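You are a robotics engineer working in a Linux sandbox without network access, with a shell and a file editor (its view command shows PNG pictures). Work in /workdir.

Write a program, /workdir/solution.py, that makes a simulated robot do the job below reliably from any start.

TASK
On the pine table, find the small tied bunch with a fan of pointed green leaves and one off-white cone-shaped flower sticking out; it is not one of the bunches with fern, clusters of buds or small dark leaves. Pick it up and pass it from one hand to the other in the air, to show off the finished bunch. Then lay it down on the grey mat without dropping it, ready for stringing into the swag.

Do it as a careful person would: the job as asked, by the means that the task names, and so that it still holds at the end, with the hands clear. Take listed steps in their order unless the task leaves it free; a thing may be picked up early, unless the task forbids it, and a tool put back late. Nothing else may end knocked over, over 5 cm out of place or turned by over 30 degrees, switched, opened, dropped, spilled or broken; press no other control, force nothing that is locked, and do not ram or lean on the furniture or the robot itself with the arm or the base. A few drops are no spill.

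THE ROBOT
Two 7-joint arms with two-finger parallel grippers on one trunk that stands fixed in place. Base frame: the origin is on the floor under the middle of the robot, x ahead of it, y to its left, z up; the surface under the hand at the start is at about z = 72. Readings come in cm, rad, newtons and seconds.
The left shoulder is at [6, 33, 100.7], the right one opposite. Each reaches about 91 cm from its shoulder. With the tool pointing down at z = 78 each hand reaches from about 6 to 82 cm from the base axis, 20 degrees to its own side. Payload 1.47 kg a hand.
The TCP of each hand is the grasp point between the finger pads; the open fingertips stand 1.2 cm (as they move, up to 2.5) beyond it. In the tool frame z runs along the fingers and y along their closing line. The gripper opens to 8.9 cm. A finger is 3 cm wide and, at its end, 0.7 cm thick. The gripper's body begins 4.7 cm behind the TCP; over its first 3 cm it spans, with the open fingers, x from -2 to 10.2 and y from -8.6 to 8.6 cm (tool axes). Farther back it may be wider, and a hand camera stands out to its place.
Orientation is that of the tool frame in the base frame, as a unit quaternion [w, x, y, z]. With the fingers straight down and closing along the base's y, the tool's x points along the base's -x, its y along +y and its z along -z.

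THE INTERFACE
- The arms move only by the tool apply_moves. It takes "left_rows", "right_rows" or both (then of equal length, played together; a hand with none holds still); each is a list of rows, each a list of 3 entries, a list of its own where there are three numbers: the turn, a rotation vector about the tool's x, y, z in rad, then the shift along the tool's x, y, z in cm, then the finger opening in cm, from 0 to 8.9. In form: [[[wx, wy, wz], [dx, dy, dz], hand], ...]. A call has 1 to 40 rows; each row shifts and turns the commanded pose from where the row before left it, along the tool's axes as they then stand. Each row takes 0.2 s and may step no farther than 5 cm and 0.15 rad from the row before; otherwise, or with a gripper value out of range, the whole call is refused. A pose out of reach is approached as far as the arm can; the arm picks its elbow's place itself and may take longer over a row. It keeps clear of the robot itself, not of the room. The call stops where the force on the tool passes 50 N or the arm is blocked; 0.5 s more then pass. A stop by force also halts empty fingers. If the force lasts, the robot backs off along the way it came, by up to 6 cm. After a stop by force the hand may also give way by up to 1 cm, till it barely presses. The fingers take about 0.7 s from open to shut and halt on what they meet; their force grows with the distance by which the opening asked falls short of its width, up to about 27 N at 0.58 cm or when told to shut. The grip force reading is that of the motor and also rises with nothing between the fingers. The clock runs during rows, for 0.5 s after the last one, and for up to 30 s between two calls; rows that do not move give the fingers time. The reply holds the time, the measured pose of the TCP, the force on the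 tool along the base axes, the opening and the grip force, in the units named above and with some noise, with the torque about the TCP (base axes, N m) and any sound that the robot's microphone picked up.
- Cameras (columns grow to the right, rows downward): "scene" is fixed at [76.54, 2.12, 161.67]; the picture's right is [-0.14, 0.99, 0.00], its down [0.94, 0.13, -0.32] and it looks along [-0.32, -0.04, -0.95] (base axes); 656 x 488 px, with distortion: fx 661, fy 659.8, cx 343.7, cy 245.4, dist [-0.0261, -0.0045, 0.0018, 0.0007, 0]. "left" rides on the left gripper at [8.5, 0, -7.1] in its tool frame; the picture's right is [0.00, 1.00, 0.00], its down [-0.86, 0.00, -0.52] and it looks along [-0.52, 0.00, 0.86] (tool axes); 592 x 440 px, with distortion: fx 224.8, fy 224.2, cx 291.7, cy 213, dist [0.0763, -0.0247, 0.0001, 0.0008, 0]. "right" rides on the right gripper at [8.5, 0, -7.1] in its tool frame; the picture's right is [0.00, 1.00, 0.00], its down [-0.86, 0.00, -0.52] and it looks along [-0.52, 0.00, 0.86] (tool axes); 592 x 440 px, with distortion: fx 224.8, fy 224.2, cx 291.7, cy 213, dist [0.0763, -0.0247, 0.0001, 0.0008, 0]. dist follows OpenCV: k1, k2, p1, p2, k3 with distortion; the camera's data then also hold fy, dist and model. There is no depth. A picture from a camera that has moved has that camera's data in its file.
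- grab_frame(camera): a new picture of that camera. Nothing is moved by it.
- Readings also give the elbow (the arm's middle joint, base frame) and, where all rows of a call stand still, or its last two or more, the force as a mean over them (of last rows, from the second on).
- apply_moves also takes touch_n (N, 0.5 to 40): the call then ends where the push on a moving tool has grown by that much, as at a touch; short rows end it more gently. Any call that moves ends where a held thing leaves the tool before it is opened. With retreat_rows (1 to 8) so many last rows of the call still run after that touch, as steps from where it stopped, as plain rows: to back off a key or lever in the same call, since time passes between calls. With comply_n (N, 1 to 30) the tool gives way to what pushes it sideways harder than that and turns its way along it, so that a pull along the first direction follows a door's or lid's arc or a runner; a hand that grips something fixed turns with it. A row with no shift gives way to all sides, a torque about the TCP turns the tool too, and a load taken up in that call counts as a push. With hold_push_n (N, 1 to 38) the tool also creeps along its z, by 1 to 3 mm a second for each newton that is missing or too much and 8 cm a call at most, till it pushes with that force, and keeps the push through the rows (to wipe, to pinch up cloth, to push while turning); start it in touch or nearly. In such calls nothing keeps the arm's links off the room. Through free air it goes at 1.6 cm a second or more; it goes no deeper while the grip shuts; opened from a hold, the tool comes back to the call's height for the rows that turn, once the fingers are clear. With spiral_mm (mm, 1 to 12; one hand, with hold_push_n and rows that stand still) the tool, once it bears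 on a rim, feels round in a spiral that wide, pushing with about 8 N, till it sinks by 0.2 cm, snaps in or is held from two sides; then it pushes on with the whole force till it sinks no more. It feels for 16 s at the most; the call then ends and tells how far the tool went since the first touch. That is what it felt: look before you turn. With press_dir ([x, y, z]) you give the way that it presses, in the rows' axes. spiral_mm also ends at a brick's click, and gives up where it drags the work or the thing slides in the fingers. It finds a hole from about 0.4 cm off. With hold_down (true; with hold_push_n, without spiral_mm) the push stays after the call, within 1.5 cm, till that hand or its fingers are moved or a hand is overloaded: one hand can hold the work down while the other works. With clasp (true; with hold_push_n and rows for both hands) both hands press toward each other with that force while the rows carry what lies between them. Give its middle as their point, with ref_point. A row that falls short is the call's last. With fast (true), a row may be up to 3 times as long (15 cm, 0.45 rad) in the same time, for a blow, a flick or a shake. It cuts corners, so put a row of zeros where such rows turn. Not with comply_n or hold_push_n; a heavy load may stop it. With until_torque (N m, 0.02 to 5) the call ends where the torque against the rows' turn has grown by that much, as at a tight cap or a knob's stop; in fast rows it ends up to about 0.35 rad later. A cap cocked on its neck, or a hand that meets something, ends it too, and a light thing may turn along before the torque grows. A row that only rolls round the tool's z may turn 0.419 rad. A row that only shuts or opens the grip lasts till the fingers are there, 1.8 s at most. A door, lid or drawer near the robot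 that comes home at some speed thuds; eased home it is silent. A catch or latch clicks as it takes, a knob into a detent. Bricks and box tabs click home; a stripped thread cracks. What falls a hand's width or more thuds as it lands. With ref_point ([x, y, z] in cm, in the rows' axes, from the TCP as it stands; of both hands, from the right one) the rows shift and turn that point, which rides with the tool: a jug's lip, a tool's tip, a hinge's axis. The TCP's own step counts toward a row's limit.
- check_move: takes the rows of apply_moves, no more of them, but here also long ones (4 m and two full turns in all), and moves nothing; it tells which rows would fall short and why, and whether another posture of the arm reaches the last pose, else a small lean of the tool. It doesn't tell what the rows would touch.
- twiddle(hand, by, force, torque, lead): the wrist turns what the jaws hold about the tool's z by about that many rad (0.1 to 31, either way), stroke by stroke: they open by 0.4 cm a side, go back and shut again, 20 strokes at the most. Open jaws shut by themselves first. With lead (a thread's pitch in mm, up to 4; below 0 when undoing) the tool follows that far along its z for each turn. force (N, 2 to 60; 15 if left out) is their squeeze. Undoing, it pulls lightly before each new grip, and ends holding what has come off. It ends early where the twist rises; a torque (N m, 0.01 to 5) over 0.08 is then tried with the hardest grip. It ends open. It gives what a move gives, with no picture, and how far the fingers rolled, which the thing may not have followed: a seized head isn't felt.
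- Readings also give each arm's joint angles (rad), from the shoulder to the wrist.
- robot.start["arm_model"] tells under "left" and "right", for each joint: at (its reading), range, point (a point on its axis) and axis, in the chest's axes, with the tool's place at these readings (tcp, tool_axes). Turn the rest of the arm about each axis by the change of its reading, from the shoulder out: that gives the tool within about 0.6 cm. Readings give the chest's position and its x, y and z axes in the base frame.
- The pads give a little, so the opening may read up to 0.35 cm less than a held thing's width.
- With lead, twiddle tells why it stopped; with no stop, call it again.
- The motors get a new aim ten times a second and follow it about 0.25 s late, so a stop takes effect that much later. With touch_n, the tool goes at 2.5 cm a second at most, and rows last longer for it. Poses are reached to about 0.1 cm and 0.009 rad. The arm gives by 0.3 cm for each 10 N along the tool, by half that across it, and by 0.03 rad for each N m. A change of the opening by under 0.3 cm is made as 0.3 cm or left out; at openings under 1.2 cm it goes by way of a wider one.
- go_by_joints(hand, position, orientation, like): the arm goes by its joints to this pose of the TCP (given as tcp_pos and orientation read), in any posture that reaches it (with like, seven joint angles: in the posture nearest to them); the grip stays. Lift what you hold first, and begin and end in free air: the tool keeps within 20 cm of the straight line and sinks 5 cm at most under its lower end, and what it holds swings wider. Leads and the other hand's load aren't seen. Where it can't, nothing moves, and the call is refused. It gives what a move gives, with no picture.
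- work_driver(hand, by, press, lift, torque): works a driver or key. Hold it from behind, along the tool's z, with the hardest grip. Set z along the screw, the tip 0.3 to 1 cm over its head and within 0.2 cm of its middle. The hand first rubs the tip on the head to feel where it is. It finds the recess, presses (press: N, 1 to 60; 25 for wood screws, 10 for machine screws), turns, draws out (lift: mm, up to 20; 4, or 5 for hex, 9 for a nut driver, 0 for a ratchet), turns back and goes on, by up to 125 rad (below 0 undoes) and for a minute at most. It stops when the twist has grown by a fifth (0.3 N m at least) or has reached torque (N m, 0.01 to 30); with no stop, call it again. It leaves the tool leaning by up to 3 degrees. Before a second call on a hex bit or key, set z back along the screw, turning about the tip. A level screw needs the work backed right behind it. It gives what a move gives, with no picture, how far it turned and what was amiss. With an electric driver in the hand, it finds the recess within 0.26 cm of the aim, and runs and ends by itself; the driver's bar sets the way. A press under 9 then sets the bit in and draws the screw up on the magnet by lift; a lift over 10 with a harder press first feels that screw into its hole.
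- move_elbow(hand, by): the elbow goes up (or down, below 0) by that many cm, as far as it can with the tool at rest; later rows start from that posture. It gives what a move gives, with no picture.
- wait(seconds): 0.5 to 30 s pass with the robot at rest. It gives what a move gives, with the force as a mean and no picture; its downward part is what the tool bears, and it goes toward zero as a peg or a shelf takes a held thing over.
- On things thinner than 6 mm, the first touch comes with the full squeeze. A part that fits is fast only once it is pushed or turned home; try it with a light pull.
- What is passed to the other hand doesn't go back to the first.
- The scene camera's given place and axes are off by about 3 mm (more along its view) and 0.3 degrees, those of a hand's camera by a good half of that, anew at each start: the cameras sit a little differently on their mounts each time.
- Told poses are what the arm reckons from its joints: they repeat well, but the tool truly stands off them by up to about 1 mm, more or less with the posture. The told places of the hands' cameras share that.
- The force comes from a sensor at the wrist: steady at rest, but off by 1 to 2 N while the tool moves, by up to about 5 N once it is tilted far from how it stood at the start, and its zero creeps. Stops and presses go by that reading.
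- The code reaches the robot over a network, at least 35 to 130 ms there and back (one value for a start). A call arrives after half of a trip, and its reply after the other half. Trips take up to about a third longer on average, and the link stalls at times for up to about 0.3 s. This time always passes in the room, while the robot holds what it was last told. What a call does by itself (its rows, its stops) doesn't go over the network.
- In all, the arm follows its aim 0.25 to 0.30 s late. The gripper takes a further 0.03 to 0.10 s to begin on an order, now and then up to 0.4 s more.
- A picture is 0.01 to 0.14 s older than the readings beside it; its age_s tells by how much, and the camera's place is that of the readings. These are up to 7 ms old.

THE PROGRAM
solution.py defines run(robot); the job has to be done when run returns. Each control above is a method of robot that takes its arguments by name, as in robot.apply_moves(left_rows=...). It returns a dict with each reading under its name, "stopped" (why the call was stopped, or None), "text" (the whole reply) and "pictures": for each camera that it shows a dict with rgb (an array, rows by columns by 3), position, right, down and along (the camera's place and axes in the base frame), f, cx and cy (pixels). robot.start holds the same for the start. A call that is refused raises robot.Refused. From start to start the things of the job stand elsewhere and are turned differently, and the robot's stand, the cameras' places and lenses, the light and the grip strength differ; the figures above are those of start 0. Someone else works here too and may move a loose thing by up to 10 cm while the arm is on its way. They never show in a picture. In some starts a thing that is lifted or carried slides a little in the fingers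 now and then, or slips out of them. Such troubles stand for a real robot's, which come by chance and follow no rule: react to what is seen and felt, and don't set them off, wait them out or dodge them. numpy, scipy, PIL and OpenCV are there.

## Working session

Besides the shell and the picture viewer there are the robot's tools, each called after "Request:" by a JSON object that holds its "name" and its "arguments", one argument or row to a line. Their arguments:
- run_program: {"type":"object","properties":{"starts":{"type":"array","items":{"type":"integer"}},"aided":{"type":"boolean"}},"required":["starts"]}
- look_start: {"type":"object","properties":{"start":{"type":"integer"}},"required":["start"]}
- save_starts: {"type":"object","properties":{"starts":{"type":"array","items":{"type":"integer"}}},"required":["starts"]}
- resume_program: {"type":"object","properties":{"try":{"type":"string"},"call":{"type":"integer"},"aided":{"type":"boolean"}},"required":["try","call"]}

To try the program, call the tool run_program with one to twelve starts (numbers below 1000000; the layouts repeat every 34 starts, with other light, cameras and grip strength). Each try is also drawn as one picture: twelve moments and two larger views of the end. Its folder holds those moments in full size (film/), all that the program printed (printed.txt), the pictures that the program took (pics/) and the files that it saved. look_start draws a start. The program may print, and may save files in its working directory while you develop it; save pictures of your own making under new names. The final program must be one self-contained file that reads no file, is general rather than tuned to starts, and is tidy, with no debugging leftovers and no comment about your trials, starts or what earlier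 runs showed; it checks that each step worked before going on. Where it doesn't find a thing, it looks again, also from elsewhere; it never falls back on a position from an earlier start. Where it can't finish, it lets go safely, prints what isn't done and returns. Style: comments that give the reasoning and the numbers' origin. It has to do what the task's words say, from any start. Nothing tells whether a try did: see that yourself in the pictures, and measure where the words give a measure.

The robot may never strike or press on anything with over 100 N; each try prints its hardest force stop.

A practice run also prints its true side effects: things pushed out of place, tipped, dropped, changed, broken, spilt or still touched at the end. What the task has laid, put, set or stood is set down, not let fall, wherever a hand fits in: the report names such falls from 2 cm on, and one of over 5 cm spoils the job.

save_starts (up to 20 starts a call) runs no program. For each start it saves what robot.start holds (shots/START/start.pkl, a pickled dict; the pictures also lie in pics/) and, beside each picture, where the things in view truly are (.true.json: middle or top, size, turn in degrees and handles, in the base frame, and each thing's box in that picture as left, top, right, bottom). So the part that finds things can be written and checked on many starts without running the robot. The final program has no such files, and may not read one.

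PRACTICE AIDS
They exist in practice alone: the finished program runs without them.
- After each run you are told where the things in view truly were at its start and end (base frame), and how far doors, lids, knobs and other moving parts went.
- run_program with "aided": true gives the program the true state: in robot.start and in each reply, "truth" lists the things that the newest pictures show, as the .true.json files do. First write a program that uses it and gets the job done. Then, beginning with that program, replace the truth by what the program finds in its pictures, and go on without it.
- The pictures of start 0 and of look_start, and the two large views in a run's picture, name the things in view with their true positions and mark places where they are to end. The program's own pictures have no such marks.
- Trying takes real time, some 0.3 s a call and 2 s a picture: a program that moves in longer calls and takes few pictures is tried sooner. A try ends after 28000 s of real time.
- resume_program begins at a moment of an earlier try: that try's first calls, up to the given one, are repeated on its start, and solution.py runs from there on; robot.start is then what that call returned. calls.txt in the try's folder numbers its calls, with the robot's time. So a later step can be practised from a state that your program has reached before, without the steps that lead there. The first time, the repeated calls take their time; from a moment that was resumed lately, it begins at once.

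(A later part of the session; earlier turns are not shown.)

```bash
cd /workdir; cat src/h_job.py
```

```text
# ---------------------------------------------------------------------------------------------------- the job

class Job:
    def __init__(self, robot):
        self.rig = Rig(robot)
        self.mat = self.table = None
        self.hands = HANDS                  # those that may pick the bunch up: it never goes back to the first
        self.passed = self.laid = False
        self.holder = self.hold = None      # the hand that has the bunch, and by what
        self.held = self.taken = None       # the bunch in that tool's frame: as last measured, and as gripped
        self.taken_from = self.left_at = None
        self.failed_picks, self.failed_meetings = [], []

    def do(self):
        """Look, do what is still to be done, and look again, till the bunch is seen lying where it was laid."""
        views = [View(self.rig.robot.start["pictures"][camera], self.rig.solids(camera)) for camera in CAMERAS]
        for _ in range(10):
            try:
                bunch = self.locate(views)
                # The fit and the mat's rim are each good to about half a cm.
                if self.laid and depth_on(self.mat, place(bunch, RIM)).min() > -0.5:
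                    return
                self.laid = False
                pick = self.pick_up(bunch)
                if pick is None:
                    self.pull_nearer(self.left_at)
                elif pick.lean < 0 and not self.passed:
                    self.bring_nearer(pick)
                else:
                    if not self.passed:
                        self.pass_over()
                    self.lay_down()
            except (Retry, self.rig.robot.Refused) as trouble:
                print("Trying again:", trouble)
                self.let_go()
            views = self.look_round()
        raise Unfinished("too many steps failed")

    # Looking

    def look_round(self):
        return [self.rig.look(camera) for camera in CAMERAS]

    def more_views(self, views):
        """These views, and then more as long as wanted: with both hands out of the way, then from over the table."""
        yield views
        for x, y in ((25, 62), (52, 22), (62, 45), (70, 20), (32, 20)):
            for hand in HANDS:
                self.rig.grip(hand, OPEN)
                self.rig.swing(hand, pose((x, side_of(hand) * y, 106), (0, np.pi, 0)))
            views = views[-6:] + self.look_round()
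            yield views

    def locate(self, views):
        """Find the mat and return the bunch's pose."""
        for views in self.more_views(views):
            mat, score = find_mat(views)
            if score < 0.6:     # in plain view it scores 0.9
                continue
            self.mat = mat
            self.table = self.table or Table(views, mat)
            bunch = find_bunch(views, self.table, mat)
            if bunch is None and self.left_at is not None:
                bunch = fit_lying(views, self.left_at, mat)
            if bunch is not None:
                return bunch
        raise Unfinished("the mat isn't to be seen" if self.mat is None else "the bunch isn't to be seen on the table")

    # Moving an empty hand

    def travel(self, hand, goal):
        """Bring an empty hand to a pose in free air; if that is refused, rise first, or go straight."""
        rig = self.rig
        if goal is None:
            return False
        if not rig.swing(hand, goal):
            rig.rise(hand, max(0, 100 - rig.tool(hand)[2, 3]))
            path = sweep(rig.tool(hand), goal, 3.0, 0.12)
            if not rig.swing(hand, goal) and rig.reaches(hand, path):
                rig.follow(hand, path)
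        return rig.is_at(hand, goal, 2)

    def stand_aside(self, hand, places, always=False):
        """Take the idle hand away if the other arm, reaching for these places, would come within 36 cm of it."""
        rig = self.rig
        if always or clearance(rig.tool(hand)[:3, 3], rig.arms[other(hand)].shoulder, places) < 36:
            rig.asked[hand] = OPEN
            self.travel(hand, choose_lookout(rig.arms, hand, places, self.mat[:3, 3]))

    def before_mat(self):
        """The point straight ahead of the robot, as far out as the mat: about where the hands will meet."""
        return self.mat[:3, 3] * (1, 0, 1)

    # Holding

    def close_on(self, hand, hold, bunch):
        """Shut the fingers and check by their opening that they have the part that was aimed at."""
        width = self.rig.grip(hand, 0)
        if not hold.widths[0] < width < hold.widths[1]:
            self.rig.grip(hand, hold.opening)
            return False
        self.holder, self.hold = hand, hold
        sagging = bunch @ pose(turn=(0, hold.droop * face_of(bunch), 0))
        self.held = self.taken = inverse(self.rig.tool(hand)) @ sagging
        return True

    def bunch(self):
        return self.rig.tool(self.holder) @ self.held

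    def check_hold(self, stopped=None):
        """Go on only if the fingers still have something between them and the last move wasn't stopped."""
        if self.rig.opening(self.holder) < 0.25 or "left the tool" in (stopped or ""):
            self.holder = None
            raise Retry("the bunch slipped out of the fingers")
        if stopped:
            raise Retry(stopped)

    def measure_held(self, views):
        """Measure how the bunch now sits in the fingers; tells whether the pictures showed it."""
        tool = self.rig.tool(self.holder)
        bunch = fit_held(views, self.bunch(), tool, self.hold)
        if bunch is not None:
            self.held = inverse(tool) @ bunch
        return bunch is not None

    def carry(self, goal):
        """Bring the bunch to a pose; tells whether it got there. Going by the joints swings it, so that comes last."""
        rig, hand = self.rig, self.holder
        tool = goal @ inverse(self.held)
        for path in carry_paths(rig.arms[hand], rig.tool(hand), rig.joints(hand), tool, place(self.held, MIDDLE)):
            if rig.reaches(hand, path):
                self.check_hold(rig.follow(hand, path))
                break
        if not rig.is_at(hand, tool):
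            self.check_hold(rig.rise(hand, max(0, PASS_Z - self.bunch()[2, 3])))
            arrived = rig.swing(hand, raised(tool, max(0, PASS_Z - goal[2, 3])))
            self.check_hold(rig.move(hand, tool) if arrived else None)
        return rig.is_at(hand, tool)

    # Picking up

    def pick_up(self, bunch):
        """Lift the bunch by its flower and return the pick used, or None if the flower is out of reach.

        The hand looks from 12 cm and again from 5 cm above the grasp, for the sake of the aim and because the bunch
        may be moved while the arm is on its way. If it is far from where it was, the pick is planned anew.
        """
        rig, hand = self.rig, None
        for _ in range(4):
            pick = choose_pick(rig.arms, bunch, self.hands, self.mat, self.failed_picks)
            if pick is None:
                self.left_at = bunch
                return None
            if pick.hand != hand:
                hand = pick.hand
                places = [bunch[:3, 3], place(bunch, CONE), place(bunch, MIDDLE) * (1, 0, 1), self.before_mat()]
                self.stand_aside(other(hand), places)
            rig.grip(hand, OPEN)
            if not self.travel(hand, raised(table_grasp(bunch, pick), 12)):
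                self.failed_picks.append(pick)
                continue
            views = [rig.look(hand)]
            planned, bunch = bunch, fit_lying(views, bunch, self.mat)
            if bunch is None:
                bunch = self.locate(views + [rig.look("scene"), rig.look(other(hand))])
            elif moved(planned, bunch) < 3 and np.isfinite(pick_strain(rig.arms, bunch, pick)):
                rig.move(hand, raised(table_grasp(bunch, pick), 5))
                planned, bunch = bunch, fit_lying([rig.look(hand)], bunch, self.mat)
                if bunch is None or moved(planned, bunch) > 1.5:
                    raise Retry("the bunch isn't where it was a moment ago")
                self.take_flower(pick, bunch)
                return pick
        raise Retry("the hand didn't get over the flower")

    def take_flower(self, pick, bunch):
        rig, hand = self.rig, pick.hand
        tool = table_grasp(bunch, pick)
        rig.asked[hand] = BY_FLOWER.opening
        rig.move(hand, raised(tool, 3.5), 0.7)
        if rig.move(hand, tool, 0.4, touch_n=3):    # 3 N is just above the sensor's error in motion
            rig.rise(hand, 0.25)
        # A touch within the mat's height is the ground; any higher, a finger stands on the flower.
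        if apart(rig.tool(hand), tool)[0] > 1.3:
            self.failed_picks.append(pick)
            raise Retry("the fingers didn't get down beside the flower")
        if not self.close_on(hand, BY_FLOWER, bunch):
            raise Retry("the fingers didn't close on the flower")
        self.taken_from = bunch
        self.check_hold(rig.rise(hand, 4, 1.0))

    def bring_nearer(self, pick):
        """Put the bunch down where the same hand can take it in a way that leaves room for the other."""
        self.table.vacate(self.taken_from)
        rest = choose_rest(self.rig.arms, self.taken_from, pick, self.table, self.mat)
        if rest is None or not self.carry(raised(rest, self.bunch()[2, 3] - self.taken_from[2, 3])):
            self.failed_picks.append(pick)
            raise Retry("no free place was reached where the bunch can be taken again")
        self.hands = (pick.hand,)
        self.set_down()

    def pull_nearer(self, bunch):
        """Slide the bunch into reach under the fingertips. They grip better than wood does, so 5 N take it along."""
        rig = self.rig
        self.table.vacate(bunch)
        pull = choose_pull(rig.arms, bunch, self.hands, self.table)
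        if pull is None:
            raise Unfinished("the bunch is out of reach")
        hand, lean, shift = pull
        self.stand_aside(other(hand), [bunch[:3, 3], bunch[:3, 3] + shift])
        rig.grip(hand, OPEN)
        if not self.travel(hand, fingertip_on(raised(bunch, 3), rig.arms[hand], lean) @ pose((0, 0, -10))):
            raise Retry(f"the {hand} hand didn't get to the bunch")
        planned, bunch = bunch, fit_lying([rig.look(hand)], bunch, self.mat)
        if bunch is None or moved(planned, bunch) > 3:
            raise Retry("the bunch isn't where it was a moment ago")
        tool = fingertip_on(bunch, rig.arms[hand], lean)
        rig.grip(hand, 1.5)     # two tips a little apart keep it from spinning
        rig.move(hand, raised(tool, 3))
        if not rig.move(hand, raised(tool, -1.5), 0.3, touch_n=3):
            raise Retry("the fingertips didn't meet the bunch")
        rig.move(hand, pose(shift) @ rig.tool(hand), 0.8, hold_push_n=5, press_dir=(-UP @ tool[:3, :3]).tolist())
        self.left_at = pose(shift) @ bunch
        self.withdraw(hand)

    # Passing

    def pass_over(self):
        """Hold the bunch out till the other hand has a checked grip on the tie; only then let go of the flower."""
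        rig, giver, receiver = self.rig, self.holder, other(self.holder)
        for attempt in range(6):
            meeting = choose_meeting(rig.arms, giver, self.held, self.bunch(), self.table, self.mat,
                                     self.failed_meetings)
            if meeting is None:
                raise Retry("held like this, the bunch can't be offered to the other hand")
            if attempt == 0 or moved(self.bunch(), meeting) > 2:
                self.stand_aside(receiver, [meeting[:3, 3], place(meeting, CONE)], always=attempt > 0)
                if not self.carry(meeting):
                    self.failed_meetings.append(meeting)
                    continue
            if self.sight_tie(receiver, meeting) and self.take_tie(receiver):
                break
        else:
            raise Retry("the other hand got no hold of the tie")
        # Opening in two steps lets the bent stalk spring back gently.
        rig.grip(giver, 3.4)
        rig.grip(giver, 5.5)
        self.check_hold()
        self.passed, self.hands = True, (receiver,)
        # Off the end of the flower first, then up and away from the other hand.
        rig.move(giver, rig.tool(giver) @ pose((3, 0, -4)), 1.5)
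        rig.move(giver, raised(rig.tool(giver) @ pose((6, 0, 0)), 5))
        self.check_hold()

    def sight_tie(self, hand, meeting):
        """Bring the hand to 5 cm from the tie, measuring the bunch on the way; False if it has to be offered anew."""
        rig, views = self.rig, []
        take, entry, lookouts = receiver_poses(self.bunch())
        rig.grip(hand, OPEN)
        if apart(rig.tool(hand), take)[0] > 18 and not self.travel(hand, entry):
            self.failed_meetings.append(meeting)
            return False
        for lookout in lookouts:
            self.check_hold(rig.move(hand, lookout))
            views.append(rig.look(hand))
        if not self.measure_held(views) or moved(self.bunch(), meeting) > 3:
            return False
        planned = self.bunch()
        self.check_hold(rig.move(hand, receiver_poses(planned)[0] @ pose((0, 0, -5))))
        views.append(rig.look(hand))
        # The newest picture alone tells whether it has slid meanwhile; if not, all three give the best measure.
        if not self.measure_held(views[-1:]) or moved(planned, self.bunch()) > 1.2:
            return False
        self.measure_held(views)
        return True

    def take_tie(self, hand):
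        """Close the second hand on the tie, or back off and return False."""
        rig = self.rig
        # Height is what the cameras tell worst, and too deep a grip is harmless while too shallow a one lets go.
        # So the aim is lowered toward where the tie would be by the first grip, by 0.1 to 0.6 cm.
        by_sight, by_grip = (place(T, BY_TIE.site)[2] for T in (self.bunch(), rig.tool(self.holder) @ self.taken))
        bunch = raised(self.bunch(), -np.clip(by_sight - by_grip, 0.1, 0.6))
        tool = receiver_poses(bunch)[0]
        # Straight down a finger would brush the fan, so the hand sinks 1.3 cm farther out and slides in level.
        beyond = pose(1.3 * unit(tool[:3, 0] * (1, 1, 0))) @ tool
        rig.asked[hand] = BY_TIE.opening
        rig.move(hand, beyond @ pose((0, 0, -3.5)), 0.5)
        touched = rig.move(hand, beyond, 0.5, touch_n=3) or rig.move(hand, tool, 0.4, touch_n=3)
        self.check_hold()
        if not touched and rig.is_at(hand, tool, 0.3) and self.close_on(hand, BY_TIE, bunch):
            return True
        print("Trying again: the second hand missed the tie")
        rig.move(hand, rig.tool(hand) @ pose((0, 0, -6)), 1.5)
        return False

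    # Laying down

    def lay_down(self):
        """Hold the bunch 5 cm over the mat till a new look shows that neither has shifted, then set it down."""
        rig, hand = self.rig, self.holder
        self.stand_aside(other(hand), [self.mat[:3, 3], rig.tool(hand)[:3, 3], self.before_mat()], always=True)
        failed = []
        for _ in range(6):
            self.check_hold()
            views = self.look_round()
            self.measure_held(views)
            mat, score = find_mat(views)
            if score > 0.5:     # the arm now hides part of it
                self.mat = mat
            berth = choose_berth(rig.arms[hand], self.held, self.bunch(), self.mat, failed)
            if berth is None:
                raise Unfinished("the mat is out of reach")
            hover = raised(berth, 5)
            steady = moved(self.bunch(), hover) < 1.5
            if not self.carry(hover):
                failed.append(berth)
            elif steady:
                break
        self.set_down()
        self.laid = True
        self.stand_aside(hand, [self.before_mat()], always=True)

    def set_down(self):
        """Lower the bunch till it bears, and only then open the fingers."""
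        rig, hand = self.rig, self.holder
        tips = place(rig.tool(hand), box((-FINGER_HALF, -2, TIP), (FINGER_HALF, 2, TIP)))[:, 2].min()
        lowest = min(tips, place(self.bunch(), RIM)[:, 2].min() - 0.5)
        limit = raised(rig.tool(hand), TABLE_Z - 0.6 - tips)
        self.check_hold(rig.rise(hand, min(0, MAT_Z + 1.2 - lowest), 1.2))
        # The bunch is light and springy, so the touch must be light too: 1.5 N. The sensor's own error can set that
        # off, and leaves give way; the ground is where a second touch comes at the same height.
        touch = np.inf
        for _ in range(4):
            rig.move(hand, limit, 0.2, touch_n=1.5)
            self.check_hold()
            last, touch = touch, rig.tool(hand)[2, 3]
            rig.rise(hand, 0.25)    # so that the opening fingers don't drag the mat
            if abs(last - touch) < 0.25:
                break
        bunch = self.bunch()
        self.holder, self.left_at = None, level(bunch, (*place(bunch, MIDDLE)[:2], LYING_Z), yaw_of(bunch))
        rig.grip(hand, rig.opening(hand) + 1.2)
        self.withdraw(hand)

    def withdraw(self, hand):
        """Rise slowly out of the leaves, and open wide only above them."""
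        self.rig.rise(hand, 3, 0.7)
        self.rig.asked[hand] = OPEN
        self.rig.rise(hand, 9)

    def let_go(self):
        """Leave things safe: the bunch set down, where it came from if it wasn't passed yet, and the hands up."""
        rig = self.rig
        if self.holder and not self.passed:
            with contextlib.suppress(Retry):
                self.check_hold()
                self.carry(raised(self.taken_from, 5))
        if self.holder:
            with contextlib.suppress(Retry):
                self.set_down()
        for hand in HANDS:
            if rig.tool(hand)[2, 3] < TABLE_Z + 20:
                rig.rise(hand, TABLE_Z + 20 - rig.tool(hand)[2, 3], 2)
            rig.grip(hand, OPEN)


def run(robot):
    job = Job(robot)
    try:
        job.do()
        print("Done: the bunch was passed from hand to hand and lies on the mat.")
    except (Unfinished, robot.Refused) as reason:
        with contextlib.suppress(robot.Refused):
            job.let_go()
        missing = "seen to lie on the mat" if job.passed else "passed to the other hand or laid on the mat"
        print(f"Not done: the bunch was not {missing}, because {reason}.")
```

```bash
cd /workdir; cat src/d_model.py src/f_fit.py src/g_plan.py
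```

```text
# ---------------------------------------------------------------------------------------------------- the things

# The bunch in its own frame: the origin is in the tie, z is up as it lies, the flower points roughly along x and
# the fan spreads toward -y. Its green parts are a heap of balls (x, y, z, radius, in mm), fitted to their outline
# in pictures from many sides. The points below it are measured on such pictures too.
FOLIAGE = np.array([
    (-12, 11, 0, 1.8), (41, -7, 3, 6.4), (52, -7, 2, 7.7), (64, -4, 3, 4.8), (73, -2, 4, 4.4), (82, 0, 3, 3.7),
    (89, 1, 3, 3.5), (41, -9, 16, 3.4), (55, -13, 7, 4.5), (55, -16, -5, 8.4), (60, -15, 9, 4.5), (66, -17, 8, 3.4),
    (69, -20, 8, 1.7), (72, -18, 8, 3.8), (76, -18, 7, 4.4), (83, -19, 7, 4.6), (89, -19, 9, 3.3),
    (93, -20, 9, 3.3), (98, -20, 10, 3.8), (106, -21, 12, 7.2), (109, -21, 17, 7.4), (110, -19, 20, 3.2),
    (34, -15, 7, 6.1), (44, -17, 4, 8.7), (48, -17, 25, 1.8), (65, -31, 5, 4.3), (72, -33, 6, 3.5),
    (80, -36, 7, 3.3), (14, -8, 4, 4.7), (19, -10, 5, 5.3), (42, -28, 5, 11), (53, -28, 4, 6.2), (52, -34, 2, 10.8),
    (63, -35, -3, 4.3), (58, -43, 5, 7.4), (65, -47, 6, 5.1), (70, -50, 6, 3.7), (75, -52, 6, 2.2), (21, -16, 2, 8),
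    (29, -22, 1, 8.6), (34, -32, 16, 2.1), (45, -46, 2, 11), (62, -68, 2, 4.6), (66, -72, 1, 3), (32, -40, 5, 11),
    (35, -50, 13, 3.2), (49, -57, 2, 9.1), (56, -64, 3, 6.6), (46, -74, -1, 9.3), (53, -82, 0, 4.3),
    (17, -25, 6, 5.1), (25, -33, 6, 10.9), (32, -46, 18, 1.5), (30, -52, 9, 10.3), (28, -62, 16, 1.5),
    (37, -63, 3, 10.8), (36, -69, 10, 1.5), (36, -79, 1, 11), (48, -88, -1, 7), (50, -98, 0, 3.1),
    (13, -32, 5, 5.8), (20, -44, 10, 5), (20, -53, 10, 6.3), (16, -62, -3, 9.2), (24, -67, 3, 10.2),
    (17, -74, 5, 4.6), (24, -81, 1, 7.2), (17, -83, 3, 3.4), (26, -91, -1, 6.8), (34, -91, 6, 3.9),
    (34, -96, 6, 2.6), (27, -100, 0, 4.8), (27, -107, 0, 2.8), (8, -29, 0, 5.5), (11, -44, -4, 10.6),
    (9, -56, 3, 8.1), (3, -67, 2, 4.4), (6, -71, -1, 4.5), (2, -75, -1, 3.9), (3, -36, -1, 6), (-1, -43, -1, 5.3),
    (-2, -51, -2, 6.1), (-4, -59, -2, 4.6), (-5, -65, -3, 3.1),
]) / 10
KNOT = np.array([1.1, -0.5, 0.0])       # where the sprays part, and about which they bend
ROOT = np.array([3.2, -3.0, 0.8])       # the top of the fan's root, where the leaves lie thickest
FAN = np.array([3.8, -6.3, 0.5])        # the middle of the fan
CONE = np.array([12.4, -2.3, 0.85])     # the thickest part of the flower
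MIDDLE = np.array([5.5, -3.3, 0.0])     # the middle of the outline, RIM
RIM = np.array([(-1.5, 1.3, 0), (9.6, 0.3, 0), (15.2, -1.8, 0), (15.2, -2.8, 0),
                (5.7, -10.6, 0), (3.3, -11.4, 0), (0.6, -8.3, 0), (-0.5, -4.8, 0)])
LYING_Z = TABLE_Z + 0.5                 # the tie's height when the bunch lies on the table

# The room that the bunch needs on the table: its outline with a margin, and space for the fingers at the flower.
FOOTPRINT = grid(-3, 18, -13, 3, 1).reshape(-1, 3)
FOOTPRINT = FOOTPRINT[(depth_in(RIM, FOOTPRINT) > -1.5) | (np.linalg.norm(FOOTPRINT - CONE, axis=-1) < 4.5)]

# The mat measures 20 x 22 cm. It need not lie quite flat: its top is 0.1 to 1.3 cm over the table.
MAT_HALF = np.array([10.0, 11.0])
MAT_RIM = np.array([(-1, -1, 0), (1, -1, 0), (1, 1, 0), (-1, 1, 0)]) * (*MAT_HALF, 0)
MAT_Z = TABLE_Z + 0.7


def foliage(flower_bend, fan_bend):
    """The balls with the flower's spray and the fan bent up by so many degrees, as they bend under their weight."""
    out = FOLIAGE[:, :2] - KNOT[:2]
    bend = np.where(bearing_of(out.T) > np.radians(-32), flower_bend, fan_bend)
    balls = FOLIAGE.copy()
    balls[:, 2] += np.linalg.norm(out, axis=1) * np.radians(bend) * (out[:, 0] > out[:, 1])
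    return balls


def face_of(bunch):
    """1 if the bunch is face up, -1 if it has turned over."""
    return 1 if bunch[2, 2] > 0 else -1


def level(bunch, middle, yaw):
    """The level pose with this middle and heading that has the same face up as `bunch`."""
    T = pose(turn=yaw * UP) @ pose(turn=(np.pi * (face_of(bunch) < 0), 0, 0))
    T[:3, 3] = middle - T[:3, :3] @ MIDDLE
    return T


def moved(a, b):
    """The farthest that any part of the bunch goes between two poses."""
    return np.linalg.norm(place(a, RIM) - place(b, RIM), axis=-1).max()


def depth_on(mat, points):
    """How far points lie inside the mat's rim; below 0 beside the mat."""
    return depth_in(place(mat, MAT_RIM), points)


class Patch:
    """The green of a picture round the bunch, on a square that faces the camera, to compare the model with."""

    CELL, HALF = 0.15, 13.5     # about a pixel; the bunch reaches 10 cm from its middle, and a guess may be off

    def __init__(self, view, middle):
        self.origin, self.distance = view.origin, np.linalg.norm(middle - view.origin)
        along = unit(middle - view.origin)
        right = unit(np.cross(view.axes[1], along))
        self.axes = np.array([right, np.cross(along, right), along])
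        points = middle + grid(-self.HALF, self.HALF, -self.HALF, self.HALF, self.CELL) @ self.axes
        self.green, self.seen = view.sample(points, [GREEN, SEEN])
        # A camera's aim is off by up to 0.3 degrees, which outweighs the error in its place from about 30 cm on.
        self.trust = 1 / (1 + (self.distance / 30) ** 2)

    def draw(self, bunch, balls):
        """The model's outline, drawn to 1/16 of a cell; the soft edge adds half a cell, which the radii give up."""
        rays = (place(bunch, balls[:, :3]) - self.origin) @ self.axes.T
        scale = self.distance / np.maximum(rays[:, 2:], 2)
        discs = np.hstack([rays[:, :2] * scale + self.HALF, balls[:, 3:] * scale - 0.08]) * 16 / self.CELL
        image = np.zeros(self.green.shape, np.uint8)
        for x, y, radius in np.round(discs).astype(int).tolist():
            cv2.circle(image, (x, y), max(radius, 1), 255, -1, cv2.LINE_AA, 4)
        return image / np.float32(255)

    def misfit(self, bunch, balls, blur):
        difference = (self.draw(bunch, balls) - self.green) * self.seen
        halved = cv2.resize(difference, None, fx=0.5, fy=0.5, interpolation=cv2.INTER_AREA)
        return cv2.GaussianBlur(halved, (0, 0), blur / self.CELL / 2).ravel()

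    def areas(self, bunch, balls):
        """What both the model and the green near it cover, what either covers, and a quarter of the whole model."""
        drawn = self.draw(bunch, balls)
        near = cv2.dilate(drawn, np.ones((11, 11))) * self.seen
        both, either = np.minimum(drawn, self.green) * near, np.maximum(drawn, self.green) * near
        return np.array([both.sum(), either.sum(), drawn.sum() / 4])


def fit(views, guess, balls, frame, slack):
    """Fit the bunch's pose to the pictures; returns it and the overlap of model and green, from 0 to 1.

    `slack` is how far the guess may be off, along and about the axes of `frame`. The steps are Gauss-Newton's,
    from a wide blur, which draws the model in from some cm away, to a fine one. Large misfits are weighted down,
    since they come from other greenery. A view that shows under a quarter of the bunch is left out.
    """
    def posed(change):
        return frame @ pose(change[:3], change[3:]) @ inverse(frame) @ guess

    patches = [Patch(view, place(guess, MIDDLE)) for view in views]
    patches = [patch for patch in patches if patch.areas(guess, balls) @ (0, 1, -1) > 0]
    if not patches:
        return guess, 0.0
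    change, prior = np.zeros(6), np.diag(1 / np.square(slack))
    nudges = np.diag([0.1, 0.1, 0.1, 0.015, 0.015, 0.015])      # each shifts the outline by about a cell
    for blur in (1.5, 1.5, 1.0, 1.0, 0.6, 0.6, 0.3, 0.3, 0.3):
        normal, gradient = prior.copy(), prior @ change
        for patch in patches:
            misfit = patch.misfit(posed(change), balls, blur)
            slopes = np.array([(patch.misfit(posed(change + nudge), balls, blur) - misfit) / nudge.sum()
                               for nudge in nudges])
            weights = patch.trust * 0.5 / blur / (1 + (misfit / 0.35) ** 2)
            normal += slopes * weights @ slopes.T
            gradient += slopes @ (weights * misfit)
        change -= np.linalg.solve(normal, gradient)
    both, either, least = sum(patch.trust * patch.areas(posed(change), balls) for patch in patches)
    return posed(change), both / max(either, least)


def settle(views, guess, mat):
    """Fit a lying bunch. Face up on the table its height and tilt are known; at the mat or face down less well."""
    middle = place(guess, MIDDLE)
    give = 0.5 if depth_on(mat, middle) > -6 or face_of(guess) < 0 else 0.1
    return fit(views, guess, FOLIAGE, pose(middle), (4, 4, give, give / 8, give / 8, 0.4))


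def find_bunch(views, table, mat):
    """The bunch's pose anywhere on the table, or None.

    The stamp's score and the overlap add up to about 1.7 for this bunch and to 1.15 at most for the other kinds;
    the limit lies between. Where in doubt, it lies face up.
    """
    fits = []
    for score, guess in search_bunch(views, table):
        if depth_on(mat, place(guess, MIDDLE)) > 0:
            guess = raised(guess, MAT_Z - TABLE_Z)
        bunch, overlap = settle(views, guess, mat)
        fits.append((score + overlap + 0.03 * face_of(guess), bunch))
    merit, bunch = max(fits, key=lambda pair: pair[0])
    return bunch if merit > 1.38 else None


def fit_lying(views, guess, mat):
    """The pose of the bunch if it lies near the guess, or None. A right fit overlaps by 0.8 to 0.9."""
    bunch, overlap = settle(views, guess, mat)
    return bunch if overlap > 0.68 else None


def fit_held(views, guess, tool, hold):
    """The pose of the bunch in the hand at `tool`, or None.

    Between two pads it mainly swings about their closing line, so a poor fit is begun again from such swings.
    The fingers hide some of it and its sprays bend, so less overlap is asked for than on the table.
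    """
    balls, pads = foliage(*hold.bends), tool @ pose((0, 0, 1.4))
    best = fit(views, guess, balls, pads, hold.slack)
    for pitch in (0.5, -0.5, 1.0, -1.0):
        if best[1] < 0.65:
            swung = pads @ pose(turn=(0, pitch, 0)) @ inverse(pads) @ guess
            best = max(best, fit(views, swung, balls, pads, hold.slack), key=lambda pair: pair[1])
    return best[0] if best[1] > 0.55 else None


# ---------------------------------------------------------------------------------------------------- planning

# A way to hold the bunch.
#   site, heading: the point between the pads, and the way that the part runs outward there (bunch's frame)
#   opening:       to come down with; about a cm to spare on each side, and still clear of the leaves
#   widths:        between these the shut fingers have the part (flower 2.6 cm; tie 2.2 cm, its stalks 0.6 cm)
#   droop, bends:  how far the bunch sags when so held, and how its two sprays then bend
#   slack:         how far it may have slid in the fingers, along and about the tool's axes
Hold = collections.namedtuple("Hold", "site heading opening widths droop bends slack")
BY_FLOWER = Hold(CONE, np.radians(-3), 5.0, (1.9, 3.2), np.radians(3), (3.1, -2.2), (1, 0.3, 1, 0.12, 0.3, 0.12))
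BY_TIE = Hold(np.array([-0.6, -0.15, 0]), np.radians(148), 4.0, (0.4, 2.7), 0, (-1.3, -2.2),
              (0.5, 0.5, 0.5, 0.2, 0.3, 0.2))

# The hand that takes the flower; its lean away from the bunch and its roll about the flower's stalk.
Pick = collections.namedtuple("Pick", "hand lean roll")

GIVER_LEAN, RECEIVER_LEAN = 10, 13      # leaning apart, the grippers' bodies clear each other by some cm
TIE_DEPTH = 1.8                         # fingertips this far below the tie: under 1 cm the pads would squeeze it out
PASS_Z = LYING_Z + 11                   # plainly in the air and over all that lies about, yet only a short fall


def other(hand):
    return HANDS[1 - HANDS.index(hand)]


def side_of(hand):
    return 1 if hand == "left" else -1


def cheapest(options, strain):
    """Of (cost, option) pairs the option with the least cost + strain(option), or None if all are out of reach.

    A cost of 1 weighs as much as an awkward posture. Strain is slow to work out and never below 0, so the options
    are gone through by cost, and only while they can still win.
    """
    best, least = None, np.inf
    for cost, option in sorted(options, key=lambda pair: pair[0]):
        if cost >= least:
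            break
        total = cost + strain(option)
        if total < least:
            best, least = option, total
    return best


def grasp(bunch, hold, lean, depth, roll=0):
    """The tool's pose with the fingers astride the hold's site and their lowest corner `depth` below it.

    The tool's x runs outward along the part, so the hand's camera stands outside and sees the whole bunch. A leaning
    finger's end is slanted: it is set so that the length of the part that the pads cover is centred on the site.
    """
    lean, roll = np.radians([lean, roll])
    out = bunch[:3, :3] @ (np.cos(hold.heading), np.sin(hold.heading), 0)
    down = -bunch[:3, 2] * face_of(bunch)
    site = np.eye(4)
    site[:3] = np.transpose([out, np.cross(down, out), down, place(bunch, hold.site)])
    slope, way = np.tan(max(abs(lean), 0.01)), 1 if lean >= 0 else -1
    covered = min(depth * (slope + 1 / slope), 2 * FINGER_HALF / np.cos(lean))
    corner = (way * (covered / 2 - depth * slope), 0, depth)
    return site @ pose(turn=(roll, 0, 0)) @ pose(corner, (0, -lean, 0)) @ pose((-way * FINGER_HALF, 0, -TIP))


def table_grasp(bunch, pick):
    """The grasp of the flower as it lies: as deep as leaves the lower fingertip 0.3 cm over the table."""
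    dip = BY_FLOWER.opening / 2 * np.sin(np.radians(abs(pick.roll)))
    depth = place(bunch, CONE)[2] - TABLE_Z - 0.3 - dip
    return grasp(bunch, BY_FLOWER, pick.lean, np.clip(depth, 0.3, 1.6), pick.roll)


def pick_strain(arms, bunch, pick):
    """The worse of the strains at the grasp and 12 cm above it, where the hand first looks."""
    arm, tool = arms[pick.hand], table_grasp(bunch, pick)
    strain = arm.strain(tool)
    return strain if np.isinf(strain) else max(strain, arm.strain(raised(tool, 12)))


def choose_pick(arms, bunch, hands, mat, failed):
    """How to take the flower, or None if it is out of reach.

    The hand on the far side from the mat is preferred, as the other one lays the bunch down. Leaning in over the
    bunch reaches a flower that points away from the robot, but leaves no room for the other hand; it costs more,
    since the bunch then has to be put down nearer and taken again. Picks like those that failed cost more, too.
    """
    options = []
    for hand in hands:
        inward = -side_of(hand)
        across = 0.3 * ramp(inward * (bunch[1, 3] - mat[1, 3]), -15, 15)
        across += 2 * ramp(inward * place(bunch, CONE)[1], 15, 35)
        for lean, roll in itertools.product((GIVER_LEAN, 18, 3, -10, -20, -30, -42), (0, 10, -10)):
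            cost = across + abs(lean - GIVER_LEAN) / 40 + abs(roll) / 25 + (lean < 0)
            cost += sum(0.3 + 2 * (abs(miss.lean - lean) < 15) for miss in failed if miss.hand == hand)
            options.append((cost, Pick(hand, lean, roll)))
    return cheapest(options, lambda pick: pick_strain(arms, bunch, pick))


def choose_rest(arms, bunch, pick, table, mat):
    """A bare place near by, off the mat, where the bunch can be put down and then taken with the usual lean."""
    middle, held = place(bunch, MIDDLE), inverse(table_grasp(bunch, pick)) @ bunch
    options = []
    for shift in grid(-27, 27, -27, 27, 3).reshape(-1, 3):
        for turn in np.radians(np.arange(-120, 121, 20)):
            rest = level(bunch, middle + shift, yaw_of(bunch) + turn)
            if depth_on(mat, rest[:3, 3]) < -3:
                options.append((np.linalg.norm(shift) / 25 + abs(turn) / 4 + 30 * table.clutter(rest), rest))

    def strain(rest):
        putting = arms[pick.hand].strain(raised(rest @ inverse(held), 3))
        return 0.3 * putting + 2 * pick_strain(arms, rest, Pick(pick.hand, GIVER_LEAN, 0))

    return cheapest(options, strain)


def fingertip_on(bunch, arm, lean):
    """The tool's pose with the fingertips on the fan's root, pointing away from the shoulder to reach farther."""
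    spot = place(bunch, ROOT)
    down = pose(spot, bearing_of(spot - arm.shoulder) * UP) @ pose(turn=(np.pi, 0, 0))
    return down @ pose(turn=(0, np.radians(lean), 0)) @ pose((FINGER_HALF, 0, -TIP))


def choose_pull(arms, bunch, hands, table):
    """(hand, lean, shift) to slide the bunch over bare wood to where its flower is in reach, or None."""
    options = []
    for shift in grid(-24, 0, -18, 18, 3).reshape(-1, 3):
        clutter = max(table.clutter(pose(share * shift) @ bunch) for share in (0.5, 0.75, 1))
        if np.linalg.norm(shift) > 5:
            options += [(np.linalg.norm(shift) / 25 + 30 * clutter + lean / 50, (hand, lean, shift))
                        for hand in hands for lean in (30, 42, 54)]

    def strain(option):
        hand, lean, shift = option
        reaching = arms[hand].strain(raised(fingertip_on(bunch, arms[hand], lean), 5))
        if np.isinf(reaching):
            return reaching
        # A pull that only gets it part of the way is better than none, hence the cap.
        picks = (Pick(hand, GIVER_LEAN, 0), Pick(hand, -30, 0))
        return reaching + min(5, *(pick_strain(arms, pose(shift) @ bunch, pick) + (pick.lean < 0) for pick in picks))

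    return cheapest(options, strain)


def receiver_poses(bunch):
    """The second hand's grasp of the tie, a pose well clear to come in from, and two to look from.

    Those two lie 12 cm apart and about 20 cm from the bunch, which fixes its height to a few mm.
    """
    take = grasp(bunch, BY_TIE, RECEIVER_LEAN, TIE_DEPTH)
    return take, raised(take @ pose((7, 0, 0)), 15), [raised(take @ pose((0, aside, 0)), 11) for aside in (6, -6)]


def choose_meeting(arms, giver, held, now, table, mat, failed):
    """Where to hold the bunch for the other hand, or None.

    It goes in front of the robot and lies across, with each handle toward its own arm, on a short way to the mat,
    and well inside the table's edge, so that it could still be taken up again if it fell.
    """
    across = np.pi / 2 * side_of(giver) - bearing_of(CONE - BY_TIE.site) * face_of(now)
    options = []
    for spot in grid(36, 68, -20, 20, 4, PASS_Z).reshape(-1, 3):
        way = np.linalg.norm(spot - place(now, MIDDLE)) + np.linalg.norm(spot - mat[:3, 3])
        cost = 3 * ramp(table.at(table.inside, spot), 20, 0) ** 2 + way / 100 + abs(spot[1]) / 60
        cost += sum(2 * ramp(np.linalg.norm(spot - place(miss, MIDDLE)), 12, 4) for miss in failed)
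        options += [(cost + abs(turn), level(now, spot, across + turn)) for turn in np.radians([0, 15, -15, 30, -30])]

    def strain(bunch):
        giving = arms[giver].strain(bunch @ inverse(held))
        if np.isinf(giving):
            return giving
        take, entry, lookouts = receiver_poses(bunch)
        return giving + sum(arms[other(giver)].strain(tool) for tool in [take, entry] + lookouts)

    return cheapest(options, strain)


def choose_berth(arm, held, now, mat, failed):
    """The bunch's pose on the mat, or None: all of it up to 2 cm inside the rim, and little turned from `now`.

    Room at the tie's end counts extra, for the fingers. The far end is tipped down by 4 degrees, more than the mat
    may slope, so that it lands first and nothing is left to fall when the fingers open.
    """
    shifts = grid(-5, 5, -5, 5, 0.25).reshape(-1, 3)
    options = []
    for yaw in np.radians(np.arange(0, 360, 10)):
        turned = level(now, (0, 0, 0), yaw)
        room = (MAT_HALF - np.abs(place(turned, RIM)[:, :2] + shifts[:, None, :2])).min(-1)
        merit = np.minimum(room.min(1), 2.0) + 0.3 * room[:, 0]
        berth = mat @ pose(shifts[merit.argmax()]) @ turned
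        berth = berth @ pose(turn=np.radians(4) * face_of(now) * np.cross(UP, unit(MIDDLE)))
        cost = 3.5 - merit.max() + abs(wrap(yaw_of(berth) - yaw_of(now))) / 2
        options.append((cost + sum(3 * (apart(berth, miss)[1] < 0.5) for miss in failed), berth))
    return cheapest(options, lambda berth: max(arm.strain(raised(berth @ inverse(held), up)) for up in (0, 10)))


def carry_paths(arm, start, joints, goal, pivot):
    """Level ways from one tool pose to another that the arm should be able to follow, the most direct first.

    Each rises before it goes across and sinks after it. Turning the hand round takes room, so the later ones first
    bring the load (the tool's point `pivot`) to an easy distance from the shoulder. A way that would wind the wrist
    more than about half a turn from its middle is left out.
    """
    height = max(place(start, pivot)[2], place(goal, pivot)[2])

    def staged(tool, near, far):
        out = (place(tool, pivot) - arm.shoulder) * (1, 1, 0)
        reach = np.linalg.norm(out)
        return pose(out * (np.clip(reach, near, far) / reach - 1) + (height - place(tool, pivot)[2]) * UP) @ tool

    pace = 3.2, 0.13
    for (near, far), long_way in itertools.product(((0, 99), (30, 66), (36, 58), (42, 50)), (False, True)):
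        first, last = staged(start, near, far), staged(goal, near, far)
        path = sweep(start, first, *pace) + sweep(first, last, *pace, pivot, long_way) + sweep(last, goal, *pace)
        postures = [arm.solve(step, 0) for step in path[1::2]]
        if all(q is not None and q[3] > 0.35 for q in postures):
            rolls = np.abs(np.unwrap([q[6] for q in [joints] + postures]))
            if rolls[-1] < 3.4 and rolls.max() < max(2.9, rolls[1], rolls[-1]) + 0.2:
                yield path


def clearance(point, shoulder, places):
    """How far a point is, seen from above, from an arm that reaches from this shoulder to any of the places."""
    gaps = []
    for end in places:
        along, aside = end[:2] - shoulder[:2], point[:2] - shoulder[:2]
        gaps.append(np.linalg.norm(aside - np.clip(aside @ along / (along @ along), 0, 1) * along))
    return min(gaps)


def choose_lookout(arms, hand, places, target):
    """A pose for the idle hand: at shoulder height, out of the other arm's way, with its camera on the target."""
    options = []
    for bearing, radius in itertools.product(np.radians(np.arange(0, 130, 15)), (38, 48)):
        spot = arms[hand].shoulder + (radius * np.cos(bearing), side_of(hand) * radius * np.sin(bearing), 3)
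        facing = pose(spot, bearing_of(spot - target) * UP) @ pose(turn=(0, 0.6, 0))
        crowding = 6 * ramp(clearance(spot, arms[other(hand)].shoulder, places), 42, 22) ** 2
        for turn in (0, 0.5, -0.5, 1.0, -1.0):
            tool = facing @ pose(turn=turn * UP) @ pose(turn=(np.pi, 0, 0))
            options.append((crowding + bearing / 2 + abs(turn) / 2, tool))
    return cheapest(options, arms[hand].strain)
```

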